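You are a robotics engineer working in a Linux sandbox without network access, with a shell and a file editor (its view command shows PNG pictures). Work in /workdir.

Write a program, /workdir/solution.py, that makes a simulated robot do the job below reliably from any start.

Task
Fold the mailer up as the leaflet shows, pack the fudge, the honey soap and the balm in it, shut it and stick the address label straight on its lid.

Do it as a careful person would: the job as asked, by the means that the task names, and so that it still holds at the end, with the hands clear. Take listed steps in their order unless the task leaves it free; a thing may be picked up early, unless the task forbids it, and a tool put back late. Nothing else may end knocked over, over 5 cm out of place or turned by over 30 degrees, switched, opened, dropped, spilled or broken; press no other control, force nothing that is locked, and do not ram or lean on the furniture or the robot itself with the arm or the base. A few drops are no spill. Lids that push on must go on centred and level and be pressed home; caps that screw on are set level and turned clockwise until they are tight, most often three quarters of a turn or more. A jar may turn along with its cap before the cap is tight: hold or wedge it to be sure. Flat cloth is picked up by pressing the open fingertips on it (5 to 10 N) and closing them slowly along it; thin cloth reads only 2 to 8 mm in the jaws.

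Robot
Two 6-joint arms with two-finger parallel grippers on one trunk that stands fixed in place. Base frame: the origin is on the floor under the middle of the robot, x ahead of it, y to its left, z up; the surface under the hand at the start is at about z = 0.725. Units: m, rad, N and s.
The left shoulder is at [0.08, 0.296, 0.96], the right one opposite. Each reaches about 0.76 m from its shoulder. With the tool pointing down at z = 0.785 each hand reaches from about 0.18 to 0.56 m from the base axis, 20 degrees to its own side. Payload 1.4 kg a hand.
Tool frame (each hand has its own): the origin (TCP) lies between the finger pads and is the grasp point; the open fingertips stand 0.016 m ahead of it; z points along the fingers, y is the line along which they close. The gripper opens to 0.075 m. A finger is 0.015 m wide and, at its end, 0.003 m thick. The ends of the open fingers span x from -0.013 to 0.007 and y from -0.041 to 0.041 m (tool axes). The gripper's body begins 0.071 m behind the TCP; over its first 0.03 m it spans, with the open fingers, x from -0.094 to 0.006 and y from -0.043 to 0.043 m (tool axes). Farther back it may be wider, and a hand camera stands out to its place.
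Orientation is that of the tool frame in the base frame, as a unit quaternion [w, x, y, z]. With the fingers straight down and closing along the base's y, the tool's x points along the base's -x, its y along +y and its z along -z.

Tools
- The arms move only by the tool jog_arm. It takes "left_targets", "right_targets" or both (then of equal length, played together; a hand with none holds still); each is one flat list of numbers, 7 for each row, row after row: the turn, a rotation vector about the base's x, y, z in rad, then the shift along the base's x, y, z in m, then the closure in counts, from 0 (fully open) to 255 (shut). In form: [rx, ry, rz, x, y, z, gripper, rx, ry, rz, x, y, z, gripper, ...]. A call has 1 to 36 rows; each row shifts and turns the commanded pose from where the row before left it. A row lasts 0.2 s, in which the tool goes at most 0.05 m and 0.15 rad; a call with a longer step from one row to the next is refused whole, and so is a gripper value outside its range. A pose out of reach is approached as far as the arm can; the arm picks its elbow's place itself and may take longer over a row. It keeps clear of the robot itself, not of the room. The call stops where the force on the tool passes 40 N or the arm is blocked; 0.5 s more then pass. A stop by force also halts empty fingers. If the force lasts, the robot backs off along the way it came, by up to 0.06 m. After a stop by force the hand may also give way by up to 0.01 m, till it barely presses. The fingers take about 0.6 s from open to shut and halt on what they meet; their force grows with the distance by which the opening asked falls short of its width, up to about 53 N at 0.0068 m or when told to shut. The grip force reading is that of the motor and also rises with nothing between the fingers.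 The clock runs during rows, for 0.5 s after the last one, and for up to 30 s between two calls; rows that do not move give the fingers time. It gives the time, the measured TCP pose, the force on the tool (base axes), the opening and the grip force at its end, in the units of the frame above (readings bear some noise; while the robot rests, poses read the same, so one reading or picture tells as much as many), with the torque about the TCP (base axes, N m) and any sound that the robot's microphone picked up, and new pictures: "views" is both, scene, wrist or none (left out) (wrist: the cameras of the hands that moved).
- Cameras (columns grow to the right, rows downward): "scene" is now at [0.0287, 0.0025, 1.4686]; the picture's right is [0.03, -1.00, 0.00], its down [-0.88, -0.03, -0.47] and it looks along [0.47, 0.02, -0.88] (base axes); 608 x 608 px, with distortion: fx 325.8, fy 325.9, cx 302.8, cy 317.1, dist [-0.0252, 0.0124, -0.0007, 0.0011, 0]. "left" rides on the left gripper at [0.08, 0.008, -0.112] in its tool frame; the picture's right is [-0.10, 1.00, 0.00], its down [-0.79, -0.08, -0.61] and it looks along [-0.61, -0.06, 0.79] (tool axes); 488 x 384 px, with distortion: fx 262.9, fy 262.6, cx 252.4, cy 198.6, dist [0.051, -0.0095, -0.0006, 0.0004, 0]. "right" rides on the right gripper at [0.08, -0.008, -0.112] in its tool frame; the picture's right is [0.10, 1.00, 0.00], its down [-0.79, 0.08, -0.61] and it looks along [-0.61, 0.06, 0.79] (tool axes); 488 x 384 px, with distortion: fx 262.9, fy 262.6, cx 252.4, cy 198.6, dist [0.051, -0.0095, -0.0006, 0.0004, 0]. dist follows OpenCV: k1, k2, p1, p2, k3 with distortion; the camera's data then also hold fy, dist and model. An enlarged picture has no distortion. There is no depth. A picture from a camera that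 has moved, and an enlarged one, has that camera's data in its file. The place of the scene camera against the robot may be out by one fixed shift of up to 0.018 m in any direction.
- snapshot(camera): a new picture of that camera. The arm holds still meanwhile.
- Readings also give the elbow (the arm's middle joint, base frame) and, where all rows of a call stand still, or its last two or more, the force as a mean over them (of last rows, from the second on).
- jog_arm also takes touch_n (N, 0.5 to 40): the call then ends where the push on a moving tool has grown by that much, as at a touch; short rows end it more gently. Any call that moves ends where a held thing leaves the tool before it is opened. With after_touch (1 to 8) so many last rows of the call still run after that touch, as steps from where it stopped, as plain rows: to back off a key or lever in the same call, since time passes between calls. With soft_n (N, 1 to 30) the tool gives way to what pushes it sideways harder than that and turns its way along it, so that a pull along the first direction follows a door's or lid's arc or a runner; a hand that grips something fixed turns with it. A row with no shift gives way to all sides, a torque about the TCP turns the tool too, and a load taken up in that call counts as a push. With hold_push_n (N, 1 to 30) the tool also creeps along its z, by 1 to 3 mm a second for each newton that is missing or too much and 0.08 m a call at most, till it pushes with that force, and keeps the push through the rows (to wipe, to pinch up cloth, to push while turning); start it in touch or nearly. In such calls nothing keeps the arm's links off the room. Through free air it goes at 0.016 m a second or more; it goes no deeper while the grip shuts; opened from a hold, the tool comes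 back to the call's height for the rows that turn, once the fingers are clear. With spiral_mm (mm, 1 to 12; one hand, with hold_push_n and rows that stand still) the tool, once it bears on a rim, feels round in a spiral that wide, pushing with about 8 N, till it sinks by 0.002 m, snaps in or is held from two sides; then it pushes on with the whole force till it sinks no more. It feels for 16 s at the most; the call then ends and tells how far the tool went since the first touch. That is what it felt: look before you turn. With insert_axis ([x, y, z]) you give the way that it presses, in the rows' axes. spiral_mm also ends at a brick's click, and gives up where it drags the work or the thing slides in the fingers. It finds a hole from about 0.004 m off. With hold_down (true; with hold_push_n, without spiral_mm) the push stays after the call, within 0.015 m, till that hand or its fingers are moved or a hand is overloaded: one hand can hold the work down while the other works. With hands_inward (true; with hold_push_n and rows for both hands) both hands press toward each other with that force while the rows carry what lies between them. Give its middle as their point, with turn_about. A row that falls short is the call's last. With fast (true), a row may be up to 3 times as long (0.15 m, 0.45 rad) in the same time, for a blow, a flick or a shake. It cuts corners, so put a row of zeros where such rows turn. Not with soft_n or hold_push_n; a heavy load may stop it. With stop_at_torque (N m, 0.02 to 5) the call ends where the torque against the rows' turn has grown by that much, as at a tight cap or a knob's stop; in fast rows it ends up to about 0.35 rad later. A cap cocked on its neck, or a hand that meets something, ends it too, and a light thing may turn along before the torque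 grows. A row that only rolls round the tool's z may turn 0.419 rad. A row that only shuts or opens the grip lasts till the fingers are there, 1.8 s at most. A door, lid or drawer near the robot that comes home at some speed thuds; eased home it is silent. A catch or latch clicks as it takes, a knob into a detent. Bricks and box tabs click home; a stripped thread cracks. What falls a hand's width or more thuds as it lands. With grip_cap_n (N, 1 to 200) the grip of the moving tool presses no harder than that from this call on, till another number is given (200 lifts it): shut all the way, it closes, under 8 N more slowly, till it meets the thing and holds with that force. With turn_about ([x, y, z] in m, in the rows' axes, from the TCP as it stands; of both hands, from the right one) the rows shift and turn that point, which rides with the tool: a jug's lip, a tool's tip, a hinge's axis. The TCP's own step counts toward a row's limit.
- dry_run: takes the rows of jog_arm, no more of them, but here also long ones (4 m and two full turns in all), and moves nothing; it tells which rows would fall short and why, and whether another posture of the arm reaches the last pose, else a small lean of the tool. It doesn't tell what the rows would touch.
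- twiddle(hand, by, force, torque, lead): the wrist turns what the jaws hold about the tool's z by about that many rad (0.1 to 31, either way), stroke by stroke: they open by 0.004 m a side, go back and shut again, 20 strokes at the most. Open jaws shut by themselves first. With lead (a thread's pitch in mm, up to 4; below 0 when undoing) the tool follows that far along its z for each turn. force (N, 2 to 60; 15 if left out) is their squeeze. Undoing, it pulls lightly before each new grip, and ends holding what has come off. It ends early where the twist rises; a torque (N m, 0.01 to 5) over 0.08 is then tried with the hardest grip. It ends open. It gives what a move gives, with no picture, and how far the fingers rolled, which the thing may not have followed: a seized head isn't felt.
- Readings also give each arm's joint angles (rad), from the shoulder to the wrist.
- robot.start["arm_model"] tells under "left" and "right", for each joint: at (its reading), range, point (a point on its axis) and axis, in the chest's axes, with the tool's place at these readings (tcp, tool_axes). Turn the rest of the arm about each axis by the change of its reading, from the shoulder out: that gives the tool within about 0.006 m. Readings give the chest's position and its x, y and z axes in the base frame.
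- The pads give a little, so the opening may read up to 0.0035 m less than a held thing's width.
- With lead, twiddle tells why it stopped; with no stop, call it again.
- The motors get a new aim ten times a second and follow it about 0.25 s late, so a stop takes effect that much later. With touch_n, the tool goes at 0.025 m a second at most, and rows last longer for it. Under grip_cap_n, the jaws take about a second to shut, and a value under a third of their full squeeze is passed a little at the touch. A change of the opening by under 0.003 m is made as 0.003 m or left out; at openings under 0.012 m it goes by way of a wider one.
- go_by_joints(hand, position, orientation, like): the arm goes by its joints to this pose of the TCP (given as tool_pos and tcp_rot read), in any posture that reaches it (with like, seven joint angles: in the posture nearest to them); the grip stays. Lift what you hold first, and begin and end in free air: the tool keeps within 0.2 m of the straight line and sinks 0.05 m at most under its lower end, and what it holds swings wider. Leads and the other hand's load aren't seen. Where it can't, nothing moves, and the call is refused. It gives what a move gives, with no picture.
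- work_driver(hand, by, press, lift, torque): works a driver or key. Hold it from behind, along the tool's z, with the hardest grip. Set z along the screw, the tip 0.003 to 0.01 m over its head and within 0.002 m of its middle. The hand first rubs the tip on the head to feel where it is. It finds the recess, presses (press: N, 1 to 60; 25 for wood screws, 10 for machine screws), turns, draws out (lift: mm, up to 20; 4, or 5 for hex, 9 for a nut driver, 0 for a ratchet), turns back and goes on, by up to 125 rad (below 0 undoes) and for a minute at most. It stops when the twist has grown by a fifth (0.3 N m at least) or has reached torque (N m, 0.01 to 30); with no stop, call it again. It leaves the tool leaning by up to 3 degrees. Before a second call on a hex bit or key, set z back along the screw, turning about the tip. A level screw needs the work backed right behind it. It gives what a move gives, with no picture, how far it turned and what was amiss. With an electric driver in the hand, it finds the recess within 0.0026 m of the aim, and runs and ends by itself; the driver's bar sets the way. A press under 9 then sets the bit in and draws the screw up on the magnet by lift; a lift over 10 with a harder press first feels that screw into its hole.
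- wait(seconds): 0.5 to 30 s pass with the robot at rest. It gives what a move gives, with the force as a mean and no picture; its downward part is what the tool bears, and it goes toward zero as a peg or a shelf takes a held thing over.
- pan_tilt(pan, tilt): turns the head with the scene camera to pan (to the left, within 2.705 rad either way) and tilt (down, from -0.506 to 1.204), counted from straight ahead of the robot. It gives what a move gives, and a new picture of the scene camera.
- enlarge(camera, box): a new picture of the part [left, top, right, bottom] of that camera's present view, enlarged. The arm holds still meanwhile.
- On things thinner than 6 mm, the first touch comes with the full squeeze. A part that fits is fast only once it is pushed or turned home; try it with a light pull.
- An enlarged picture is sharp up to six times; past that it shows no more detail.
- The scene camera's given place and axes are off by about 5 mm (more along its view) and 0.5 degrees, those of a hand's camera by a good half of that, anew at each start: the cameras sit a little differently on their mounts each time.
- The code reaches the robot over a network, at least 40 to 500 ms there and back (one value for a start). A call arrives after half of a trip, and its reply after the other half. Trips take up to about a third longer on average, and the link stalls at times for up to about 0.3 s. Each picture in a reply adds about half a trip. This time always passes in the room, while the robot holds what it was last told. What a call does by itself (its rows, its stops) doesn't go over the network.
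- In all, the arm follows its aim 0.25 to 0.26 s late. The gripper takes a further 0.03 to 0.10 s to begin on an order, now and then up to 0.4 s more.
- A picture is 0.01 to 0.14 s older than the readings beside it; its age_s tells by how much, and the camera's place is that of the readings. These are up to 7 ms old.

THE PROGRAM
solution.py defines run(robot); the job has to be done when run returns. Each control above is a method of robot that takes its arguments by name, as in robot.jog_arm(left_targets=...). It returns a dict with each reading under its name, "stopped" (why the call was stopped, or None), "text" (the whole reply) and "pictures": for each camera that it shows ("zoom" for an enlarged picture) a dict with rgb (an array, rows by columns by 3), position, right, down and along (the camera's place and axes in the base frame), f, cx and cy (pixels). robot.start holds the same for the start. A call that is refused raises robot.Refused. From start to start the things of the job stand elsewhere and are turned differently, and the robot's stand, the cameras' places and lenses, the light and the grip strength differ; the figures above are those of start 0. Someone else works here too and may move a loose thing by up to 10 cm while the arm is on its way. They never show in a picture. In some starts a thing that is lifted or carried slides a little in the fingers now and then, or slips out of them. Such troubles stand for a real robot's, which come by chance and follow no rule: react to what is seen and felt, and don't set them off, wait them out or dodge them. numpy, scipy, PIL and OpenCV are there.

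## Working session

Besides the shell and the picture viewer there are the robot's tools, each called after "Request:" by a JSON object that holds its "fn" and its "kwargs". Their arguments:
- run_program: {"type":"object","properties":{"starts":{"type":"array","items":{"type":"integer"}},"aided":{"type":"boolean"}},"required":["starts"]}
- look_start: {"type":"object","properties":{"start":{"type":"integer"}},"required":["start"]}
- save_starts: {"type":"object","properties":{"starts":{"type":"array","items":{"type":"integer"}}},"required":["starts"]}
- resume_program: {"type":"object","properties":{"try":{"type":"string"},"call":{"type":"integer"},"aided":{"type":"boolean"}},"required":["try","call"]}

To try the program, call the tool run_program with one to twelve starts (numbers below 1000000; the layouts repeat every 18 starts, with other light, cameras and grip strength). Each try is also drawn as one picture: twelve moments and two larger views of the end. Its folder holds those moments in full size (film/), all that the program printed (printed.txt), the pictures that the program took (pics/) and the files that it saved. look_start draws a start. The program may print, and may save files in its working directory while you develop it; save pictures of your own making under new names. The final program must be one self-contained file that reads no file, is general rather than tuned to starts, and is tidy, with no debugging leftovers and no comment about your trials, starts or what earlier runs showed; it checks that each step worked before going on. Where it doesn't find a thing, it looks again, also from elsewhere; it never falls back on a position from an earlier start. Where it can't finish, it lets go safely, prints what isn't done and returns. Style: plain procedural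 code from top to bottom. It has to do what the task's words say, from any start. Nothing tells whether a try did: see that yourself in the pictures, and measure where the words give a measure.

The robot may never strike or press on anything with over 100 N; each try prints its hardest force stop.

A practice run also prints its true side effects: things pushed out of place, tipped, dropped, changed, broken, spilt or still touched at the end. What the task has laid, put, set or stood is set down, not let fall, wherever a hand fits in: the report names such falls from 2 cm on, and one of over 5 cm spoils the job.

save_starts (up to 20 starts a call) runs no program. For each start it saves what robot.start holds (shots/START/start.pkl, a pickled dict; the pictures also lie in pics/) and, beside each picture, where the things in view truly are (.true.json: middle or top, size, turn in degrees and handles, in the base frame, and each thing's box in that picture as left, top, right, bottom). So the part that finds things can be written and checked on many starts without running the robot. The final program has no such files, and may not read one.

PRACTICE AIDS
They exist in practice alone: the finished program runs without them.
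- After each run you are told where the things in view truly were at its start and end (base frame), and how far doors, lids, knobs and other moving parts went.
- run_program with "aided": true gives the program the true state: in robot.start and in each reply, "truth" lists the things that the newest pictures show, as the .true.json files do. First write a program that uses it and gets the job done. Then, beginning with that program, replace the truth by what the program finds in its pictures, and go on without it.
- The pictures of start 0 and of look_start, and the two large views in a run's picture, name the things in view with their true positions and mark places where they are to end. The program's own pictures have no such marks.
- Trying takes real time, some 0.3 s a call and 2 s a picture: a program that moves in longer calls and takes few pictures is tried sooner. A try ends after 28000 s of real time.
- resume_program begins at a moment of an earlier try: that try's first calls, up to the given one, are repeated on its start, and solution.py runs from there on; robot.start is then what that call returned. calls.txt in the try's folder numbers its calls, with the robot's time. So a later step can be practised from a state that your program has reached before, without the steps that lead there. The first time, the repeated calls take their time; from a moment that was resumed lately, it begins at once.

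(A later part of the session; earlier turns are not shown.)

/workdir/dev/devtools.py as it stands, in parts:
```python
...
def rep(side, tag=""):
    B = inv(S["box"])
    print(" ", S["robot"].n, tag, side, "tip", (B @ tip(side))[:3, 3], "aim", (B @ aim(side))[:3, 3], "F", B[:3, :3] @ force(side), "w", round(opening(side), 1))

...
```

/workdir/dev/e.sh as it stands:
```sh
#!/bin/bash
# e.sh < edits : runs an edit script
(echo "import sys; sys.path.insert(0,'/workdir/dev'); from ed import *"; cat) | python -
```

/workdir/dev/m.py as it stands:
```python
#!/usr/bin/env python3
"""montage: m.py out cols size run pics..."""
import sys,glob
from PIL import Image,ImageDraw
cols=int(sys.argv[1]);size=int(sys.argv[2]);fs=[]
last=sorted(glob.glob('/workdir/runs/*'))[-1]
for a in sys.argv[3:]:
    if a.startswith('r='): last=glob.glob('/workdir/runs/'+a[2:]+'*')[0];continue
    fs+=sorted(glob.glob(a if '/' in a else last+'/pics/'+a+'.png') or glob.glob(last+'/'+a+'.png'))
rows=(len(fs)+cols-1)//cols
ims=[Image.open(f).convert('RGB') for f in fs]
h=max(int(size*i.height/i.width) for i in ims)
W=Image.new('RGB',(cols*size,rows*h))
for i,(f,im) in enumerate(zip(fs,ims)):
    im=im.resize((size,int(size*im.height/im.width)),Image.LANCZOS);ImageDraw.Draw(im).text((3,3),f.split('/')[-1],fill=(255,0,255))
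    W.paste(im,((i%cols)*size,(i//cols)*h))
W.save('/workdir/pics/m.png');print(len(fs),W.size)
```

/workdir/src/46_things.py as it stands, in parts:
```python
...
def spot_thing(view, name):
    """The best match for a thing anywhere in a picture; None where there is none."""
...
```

```bash
cd /workdir && dev/e.sh <<'E'
rep('''        width = 2 * (12 * np.tan(np.radians(tilt)) + 6)
''','''        width = min(70.0, (18 + 30 * np.sin(np.radians(tilt))) / np.cos(np.radians(tilt)))
''')
E
sed -n 205,345p src/70_fold.py; grep -E "click|TAB|MARK|Li=" runs/129_start45/log.txt | sed 's/L \[.*T /T /; s/R \[.*T /T /' | cut -c1-170 | sed -n '/MARK rears/,$p' | awk 'NR<48'
```

```text
    go(other, tip(other), S["box"] @ tilted(24) @ S["handle"], speed=50, settle=1)
    st("tilted", other)  #D
    travel({side: up(60, under(24, 0, 22, 170, 25))}, 0.0)
    go(side, under(24, 0, 22, 170, 25), under(24, 0, 22, 112, 25), under(24, 0, 20, 112, 8), speed=100, settle=1)
    st("under", side); photo("under")  #D
    move({other: [S["box"] @ tilted(12) @ S["handle"], up(2, S["box"] @ S["handle"])],
          side: [under(12, 28, 18), under(0, 55, 16)]}, speed=40, settle=1)
    bear_down(other, S["box"] @ S["handle"], 12)
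    st("lowered", side, other)  #D
    for angle in (62, 72):
        lead(side, under(0, angle, 15))
    S["angles"].update({f"{side} outer": 67.0, f"{side} top": 7.0, f"{side} inner": 7.0})
    look_at_mailer()
    st("raised", side, other); show()  #D


def roll_side(side):
    """Rolls the inner wall over the ears between the two fingertips, then presses the wall down till its tabs click."""
    clicks, other = S["clicks"], OTHER[side]
    for state in ((88, 20, 16, 44, 38, -10, 10), (91, 42, 20, 46, 40, 5, 22), (91, 55, 38, 46, 34, 18, 33), (91, 68, 50, 46, 28, 28, 42),
                  (91, 78, 66, 46, 25, 33, 47), (91, 77, 86, 46, 22, 33, 49), (90, 72, 102, 46, 21, 31, 51)):
        lead(side, *straddling(side, *state), speed=60, settle=1)
        st(state[:3], side)  #D
    press_home(side, clicks)
    go(side, 50.0, settle=1)
    go(side, aim(side) @ shift(0, 0, -60), up(60, aim(side) @ shift(0, 0, -70)), speed=100)
    park(side)
    S["angles"].update({f"{side} {name}": 90.0 for name in ("outer", "top", "inner")}, front=88.0, back=88.0)
    look_at_mailer()
    show(); truth(); print("clicks", S["clicks"] - clicks)  #D
    expect(S["clicks"] > clicks or not S["robot"], f"the {side} tabs did not click home")
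    S["firm"] |= {f"{side} {name}" for name in ("outer", "top", "inner", "front ear", "back ear")}


def press_home(side, clicks):
    """Leans the palm on the rolled wall's top, and squeezes and frees the wall by turns till its tabs are home in their slots."""
    def lean(load):
        for _ in range(12):
            if force(side)[2] > load or np.linalg.norm(force(side)) > 31:
                break
            go(side, S[side]["aim"] + step, speed=20, settle=1)
            st("lean", side)  #D

    go(side, 0.0, grip_cap_n=10, settle=4)
    st("first", side)  #D
    leave_handle(OTHER[side])
    spot = tip(side)
    if not S["robot"]:
        return go(side, up(-12, spot), spot)
    step = reached(side, up(-1.5, true_tip(S[side], loaded(side, spot, -1.5 * Z, (6, 0, -75))))) - reached(side, spot)
    for squeeze in (None, 50, 20, 6):
        if squeeze:
            go(side, spot, speed=30)
            go(side, 0.0, grip_cap_n=squeeze, settle=4)
        st("squeezed", side)  #D
        lean(18)
        if S["clicks"] == clicks:
            lean(26)
        go(side, 18.0, grip_cap_n=200, settle=2)
        st("freed", side)  #D
        lean(22)
        if S["clicks"] > clicks:
            break
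    pause(2)
    st("home", side)  #D
    go(side, up(3, tip(side)), speed=30)


def across(p, pitch, side, outward=37):
    """The hand at p with one finger ahead of the other, leaning towards the robot."""
    return S["box"] @ shift(p) @ turn(Y, -pitch) @ turn(X, -SIGN[side] * outward) @ hand((0, 0, 0), SIGN[side] * -90)


def on_lid(name, point, **angles):
    return apply(panel_pose(name, {**S["angles"], **angles}), point)


def fold_tuck(side):
    """Pinches the tuck flap and bends it forward, then pushes it on past a right angle with one finger."""
    def at(lid, tuck, r, w=CARD / 2):
        return on_lid("tuck", (228.6 + r, SIGN[side] * 48, w), lid=lid, tuck=tuck)

    def pushing(lid, tuck, r=45):
        return across(at(lid, tuck, r, 0), 50, side) @ shift(0, -SIGN[side] * 20, 0)

    back, lid, tuck = (S["angles"].get(name, 0.0) for name in ("back", "lid", "tuck"))
    G = across(at(lid, tuck, 32), max(15.0, back + lid + tuck - 90), side)
    travel({side: G @ shift(0, 0, -60)}, 60.0)
    go(side, G, speed=100, settle=1)
    st("around", side)  #D
    go(side, 0.0, settle=3, grip_cap_n=200)
    expect_grip(side, 5, 4, "tuck flap")
    st("pinched", side)  #D
    for lid, tuck in ((-26, 45), (-26, 65), (-28, 88)):
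        lead(side, across(at(lid, tuck, 35), back + lid + tuck - 90, side))
        st(tuck, side)  #D
    go(side, (pushing(-27, 60, 35), 40.0), pushing(-27, 40, 35), pushing(-27, 40), pushing(-27, 66), speed=60)
    st("open", side)  #D
    for lid, tuck in ((-28, 84), (-29, 98), (-30, 108), (-32, 117), (-34, 127)):
        lead(side, pushing(lid, tuck), settle=1)
        st(tuck, side)  #D
    pause(6)
    go(side, pushing(-28, 100), pushing(-26, 65), pushing(-26, 65) @ shift(0, 0, -60), speed=80)
    park(side)
    S["angles"].update(lid=-26.0, tuck=78.0)
    look_at_mailer(lid=15, tuck=0.1)
    show(); truth()  #D
    expect(not stands_out("tuck", 45.0), "the tuck flap is not folded")
    S["firm"].add("tuck")


def fold_wing(side):
    """One finger pushes the wing round, the other ends behind the lid, and they squeeze it far over."""
    sign = SIGN[side]

    def funnel(angle, ahead, above, lid, slack=0.0):
        a, b = np.radians((angle, ahead))
        v, n = 39 * np.cos(a) + 2 * np.sin(a), 39 * np.sin(a) - 2 * np.cos(a)
        width = 56.0 if angle < 100 else slack + (n + 1.5) * np.cos(b) - (v - 1.5) * np.sin(b)
        T = S["box"] @ panel_pose("lid", {**S["angles"], "lid": lid}) @ shift(179, sign * (82.1 + v), CARD / 2 + n)
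        return T @ turn(X, sign * ahead) @ hand((0, 0, 0), -sign * above, 0, -sign * 90) @ shift(0, sign * width / 2, 0), float(width)

    behind = funnel(-30, 25, 38, S["angles"]["lid"])[0]
    travel({side: up(40, behind @ shift(0, 0, -60))}, 56.0)
    go(side, behind @ shift(0, 0, -60), behind, speed=100, settle=1)
    st("behind", side)  #D
    for state in ((15, 25, 38, -10), (40, 25, 35, -6), (65, 25, 30, -6), (90, 22, 20, -11), (112, 14, 12, -13, 13), (130, 8, 6, -13, 4),
                  (145, 5, 6, -13), (158, 5, 6, -13), (162, 5, 6, -13)):
        lead(side, *funnel(*state), steady=True, settle=1)
        st(state, side)  #D
    expect_grip(side, 19, 4, "wing against the lid")
    pause(8)
    relax(side, funnel(130, 8, 6, -13, 5), funnel(105, 16, 12, -13, 13), funnel(80, 25, 25, -13))
    go(side, up(40, aim(side) @ shift(0, 0, -70)))
    park(side)
    S["angles"].update({f"{side} wing": 93.0, "lid": -15.0})
    look_at_mailer({f"{side} wing": 30.0}, {f"{side} wing": 60.0}, lid=15)
    show(); truth()  #D
    expect(S["angles"][f"{side} wing"] > 82, f"the {side} wing is not folded")
cpu 5.0 MARK rears call 333 t 670.2
   lowered T 389  box[402, 123, 726],-79,0 B=84 F=90 Lbe=88 Lfe=87 Li=4 Lo=49 Lt=6 Rbe=85 Rfe=85 Ro=10
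   raised T 392  box[402, 123, 726],-79,0 F=90 Lbe=88 Lfe=88 Li=4 Lw=29 Lo=68 Lt=5 Rbe=85 Rfe=85 Ro=10
   (88, 20, 16) T 393  box[402, 123, 726],-79,0 F=90 Lbe=90 Lfe=90 Li=13 Lw=29 Lo=90 Lt=17 Rbe=85 Rfe=85 Ro=10
   (91, 42, 20) T 394  box[402, 122, 726],-80,0 F=90 Lbe=90 Lfe=90 Li=11 Lw=29 Lo=90 Lt=54 Rbe=85 Rfe=85 Ro=10
   (91, 55, 38) T 395  box[403, 122, 726],-80,0 B=84 F=90 Lbe=90 Lfe=90 Li=9 Lw=29 Lo=90 Lt=84 Rfe=85 Ro=10
   (91, 68, 50) T 396  box[404, 121, 726],-81,0 B=84 F=90 Lbe=90 Lfe=90 Li=23 Lw=29 Lo=90 Lt=93 Rfe=85 Ro=10
   (91, 78, 66) T 397  box[404, 121, 726],-81,0 B=85 F=90 Lbe=90 Lfe=90 Li=50 Lo=90 Lt=94 Rbe=85 Rfe=85 Ro=10
   (91, 77, 86) T 398  box[405, 121, 726],-81,0 B=85 F=90 Lbe=90 Lfe=92 Li=79 Lo=90 Lt=84 Rbe=85 Rfe=85 Ro=10 TAB[89.6, 84.1, 79.4] 68.50 4.00
   (90, 72, 102) T 399  box[405, 121, 726],-81,0 B=85 F=90 Lbe=92 Lfe=93 Li=100 Lo=90 Lt=72 Rbe=85 Rfe=85 Ro=10 TAB[90.5, 71.6, 100.2] 77.82 3.16
   first T 400  box[405, 121, 726],-81,0 B=85 F=90 Lbe=92 Lfe=93 Li=101 Lo=90 Lt=71 Rbe=85 Rfe=85 Ro=10 TAB[90.5, 71.2, 101.2] 78.50 3.12
   squeezed T 405  box[406, 120, 726],-81,0 B=85 F=90 Lbe=91 Lfe=92 Li=104 Lw=29 Lo=90 Lt=70 L=-26 Rbe=85 TAB[90.5, 69.8, 104.0] 80.10 3.11
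   lean T 406  box[406, 120, 726],-81,0 B=85 F=90 Lbe=91 Lfe=92 Li=104 Lw=29 Lo=90 Lt=70 L=-26 Rbe=85 TAB[90.5, 69.8, 104.1] 80.21 3.09
   lean T 407  box[406, 120, 726],-81,0 B=85 F=90 Lbe=91 Lfe=92 Li=104 Lw=29 Lo=90 Lt=70 L=-26 Rbe=85 TAB[90.5, 69.8, 104.2] 80.32 3.08
   lean T 408  box[406, 120, 726],-81,0 B=85 F=90 Lbe=91 Lfe=92 Li=104 Lw=29 Lo=90 Lt=70 L=-26 Rbe=85 TAB[90.5, 69.8, 104.2] 80.32 3.08
   lean T 409  box[406, 120, 726],-81,0 B=85 F=90 Lbe=91 Lfe=92 Li=104 Lw=29 Lo=90 Lt=70 L=-26 Rbe=85 TAB[90.5, 70.0, 104.1] 80.43 3.05
   lean T 410  box[406, 120, 726],-81,0 B=85 F=90 Lbe=91 Lfe=92 Li=104 Lw=29 Lo=90 Lt=70 L=-26 Rbe=85 TAB[90.4, 70.0, 104.1] 80.43 3.07
   freed T 411  box[405, 120, 726],-81,0 B=85 F=89 Lbe=90 Lfe=90 Li=104 Lw=29 Lo=90 Lt=70 L=-26 Rbe=85 TAB[90.4, 70.1, 104.0] 80.43 3.06
   squeezed T 413  box[411, 110, 728],-80,1 B=85 F=88 Lbe=90 Lfe=90 Li=115 Lw=29 Lo=90 Lt=65 L=-26 Rbe=85 TAB[90.4, 65.2, 114.7] 87.10 3.31
   lean T 414  box[412, 110, 727],-80,1 B=85 F=88 Lbe=90 Lfe=90 Li=115 Lw=29 Lo=90 Lt=65 L=-26 Rbe=85 TAB[90.4, 65.2, 114.7] 87.10 3.31
   lean T 415  box[412, 109, 727],-80,0 B=85 F=88 Lbe=90 Lfe=90 Li=115 Lw=29 Lo=90 Lt=65 L=-26 Rbe=85 TAB[90.4, 65.2, 114.7] 87.10 3.31
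   lean T 416  box[412, 109, 727],-80,0 B=85 F=88 Lbe=90 Lfe=90 Li=114 Lw=29 Lo=90 Lt=65 L=-26 Rbe=85 TAB[90.4, 65.4, 114.4] 86.98 3.29
   lean T 417  box[413, 108, 727],-80,0 B=85 F=88 Lbe=90 Lfe=90 Li=114 Lw=29 Lo=90 Lt=66 L=-26 Rbe=85 TAB[90.4, 65.8, 114.1] 87.07 3.24
   freed T 418  box[412, 109, 727],-81,0 B=85 F=88 Lbe=89 Lfe=90 Li=99 Lw=29 Lo=89 Lt=74 L=-26 Rbe=85 TAB[89.3, 73.6, 98.8] 78.44 3.16
   lean T 419  box[412, 109, 726],-81,0 B=85 F=88 Lbe=89 Lfe=90 Li=98 Lw=29 Lo=89 Lt=74 L=-26 Rbe=85 TAB[89.3, 73.8, 98.5] 78.33 3.16
   lean T 420  box[412, 109, 726],-81,0 B=85 F=88 Lbe=89 Lfe=90 Li=98 Lw=29 Lo=89 Lt=74 L=-26 Rbe=85 TAB[89.3, 73.8, 98.5] 78.33 3.16
   lean T 421  box[412, 109, 727],-81,0 B=85 F=88 Lbe=89 Lfe=89 Li=98 Lw=29 Lo=89 Lt=74 L=-26 Rbe=85 TAB[89.3, 73.9, 98.3] 78.21 3.16
   squeezed T 423  box[411, 110, 728],-81,1 B=85 F=85 Lbe=90 Lfe=90 Li=113 Lw=29 Lo=90 Lt=67 L=-26 Rbe=85 TAB[90.4, 66.9, 113.0] 87.02 3.12
   lean T 424  box[412, 109, 727],-80,1 B=85 F=85 Lbe=90 Lfe=90 Li=113 Lw=29 Lo=90 Lt=67 L=-26 Rbe=85 TAB[90.4, 66.7, 113.2] 87.03 3.15
   lean T 425  box[412, 109, 727],-80,0 B=85 F=85 Lbe=90 Lfe=90 Li=113 Lw=29 Lo=90 Lt=67 L=-26 Rbe=85 TAB[90.4, 66.9, 113.0] 87.02 3.12
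   lean T 426  box[412, 108, 726],-80,0 B=85 F=85 Lbe=90 Lfe=90 Li=113 Lw=29 Lo=90 Lt=67 L=-26 Rbe=85 TAB[90.4, 67.0, 112.9] 87.02 3.11
   lean T 427  box[413, 108, 726],-80,0 B=85 F=85 Lbe=90 Lfe=90 Li=113 Lw=29 Lo=90 Lt=67 L=-26 Rbe=85 TAB[90.4, 67.2, 112.7] 87.01 3.09
   lean T 428  box[413, 108, 726],-80,0 B=85 F=85 Lbe=90 Lfe=90 Li=112 Lw=29 Lo=90 Lt=68 L=-26 Rbe=85 TAB[90.4, 67.7, 112.2] 86.99 3.04
   lean T 429  box[413, 108, 726],-80,0 B=85 F=85 Lbe=90 Lfe=90 Li=108 Lw=29 Lo=90 Lt=72 L=-26 Rbe=85 TAB[90.4, 72.1, 108.0] 87.03 2.55
   [note] 430 heard: click, click
   freed T 430  box[412, 109, 730],-81,2 B=87 F=87 Lbe=90 Lfe=90 Li=93 Lw=29 Lo=90 Lt=88 L=-26 Rbe=85 TAB[89.6, 87.7, 92.7] 87.05 0.82
   lean T 431  box[412, 109, 729],-81,2 B=87 F=88 Lbe=90 Lfe=90 Li=89 Lw=29 Lo=90 Lt=92 L=-26 Rbe=85 TAB[89.6, 91.5, 88.9] 87.04 0.37
   lean T 432  box[412, 109, 728],-82,1 B=88 F=88 Lbe=90 Lfe=90 Li=85 Lw=29 Lo=90 Lt=95 L=-26 Rbe=85 TAB[89.6, 95.0, 85.4] 87.06 -0.05
   home T 433  box[412, 109, 728],-82,1 B=88 F=88 Lbe=90 Lfe=90 Li=85 Lw=29 Lo=90 Lt=95 L=-26 Rbe=85 TAB[89.6, 95.0, 85.4] 87.06 -0.05
T 438  box[412, 111, 726],-82,0 F=88 Lbe=90 Lfe=90 Li=86 Lw=29 Lo=90 Lt=94 L=-26 T=-1 TAB[89.6, 93.8, 85.5] 85.82 0.11
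clicks 2
cpu 11.7 MARK lside call 438 t 848.8
T 448  box[448, 155, 726],-89,0 F=88 Lbe=90 Lfe=90 Li=87 Lw=29 Lo=90 Lt=93 L=-26 T=-1
T 457  box[445, 156, 726],-89,0 F=88 Lbe=90 Lfe=90 Li=88 Lw=29 Lo=90 Lt=91 L=-26 T=-1
   wall T 462  box[446, 150, 726],-88,0 B=88 F=88 Lbe=90 Lfe=90 Li=89 Lw=27 Lo=90 Lt=92 L=-26 Rfe=85
   tilted T 463  box[446, 159, 763],-88,23 B=88 F=88 Lbe=90 Lfe=90 Li=89 Lw=27 Lo=90 Lt=92 L=-26 Rfe=85
   under T 465  box[446, 158, 763],-88,23 F=88 Lbe=90 Lfe=90 Li=89 Lw=27 Lo=90 Lt=92 Ro=8
```

```bash
cd /workdir && grep -E "click|MARK|Li=|Lt=" runs/129_start45/log.txt | sed -n '/MARK lside/,$p' | sed 's/ [LR] \[.*T \([0-9]\)/ T \1/' | awk '{o=$1" "$2" "$3; k=""; for(i=1;i<=NF;i++) if ($i ~ /^(Li|Lt)=/) k=k" "$i; if (k!=last || $0 ~ /MARK|click/) print substr($0,1,40), k; if (k!="") last=k}' | head -60; python dev/m.py 2 700 runs/129_start45/lab_pressed.png runs/129_start48/lab_pressed.png
```

```text
cpu 11.7 MARK lside call 438 t 848.8 
T 448  box[448, 155, 726],-89,0 F=88 Lbe  Li=87 Lt=93
T 457  box[445, 156, 726],-89,0 F=88 Lbe  Li=88 Lt=91
   wall T 462  box[446, 150, 726],-88,0   Li=89 Lt=92
   (90, 72, 102) T 480  box[451, 154, 72  Li=88 Lt=92
   squeezed T 487  box[451, 154, 726],-8  Li=89
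   [note] 490 heard: click, click 
T 503  box[447, 152, 726],-83,0 F=89 Lbe  Li=89 Lt=91
clicks 2 
cpu 4.8 MARK rside call 503 t 951.5 
T 513  box[398, 17, 726],-89,0 Lw=25 Lo=  Lt=89
cpu 0.7 MARK topack call 513 t 969.2 
   down T 527  box[398, 17, 726],-89,0 B  Li=90
cpu 3.4 MARK fudge call 532 t 1001.7 
T 542  box[398, 17, 726],-89,0 Lbe=90 Li  Li=90 Lt=89
T 551  box[398, 17, 726],-89,0 Lw=25 Lo=  Lt=89
   down T 576  box[398, 17, 726],-89,0 B  Li=90 Lt=89
cpu 5.3 MARK soap call 586 t 1082.7 
cpu 2.2 MARK balm call 604 t 1114.3 
   wall T 611  box[398, 15, 726],-89,0 B  Li=91 Lt=89
cpu 1.6 MARK tuck call 633 t 1173.9 
T 642  box[384, 126, 726],-89,0 B=90 F=8  Li=93 Lt=86
   wall T 651  box[384, 124, 726],-89,0   Li=94 Lt=86
cpu 3.1 MARK rwing call 672 t 1248.2 
   (15, 25, 38, -10) T 683  box[384, 126  Lt=85
cpu 1.5 MARK lwing call 701 t 1303.2 
   rim T 715  box[384, -14, 726],-89,0 B  Li=96 Lt=84
   29.1096622479341 T 731  box[382, -15,  Lt=84
cpu 7.4 MARK shut call 742 t 1385.4 
cpu 3.1 MARK label call 808 t 1477.0 
2 (1400, 700)
```

View /workdir/pics/m.png

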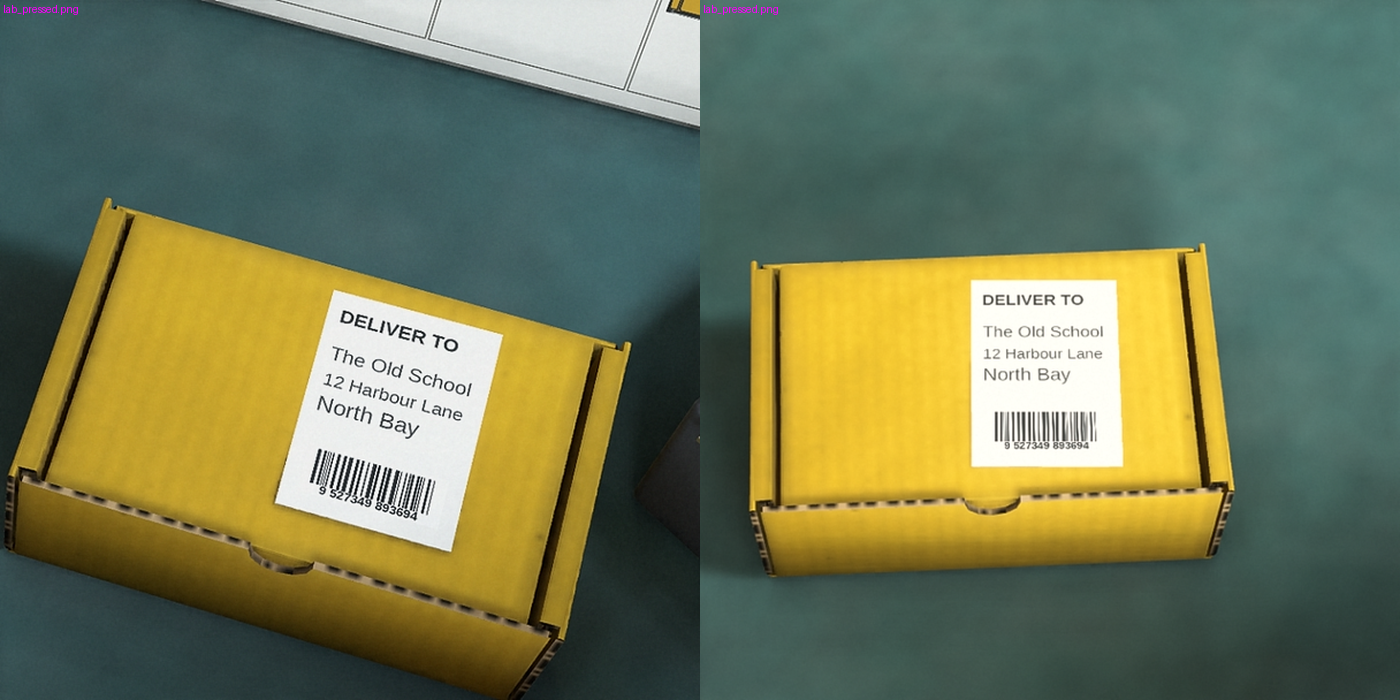

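```bash
cd /workdir && V='(None,2)' python dev/build.py a
```

```text
(no output)
```

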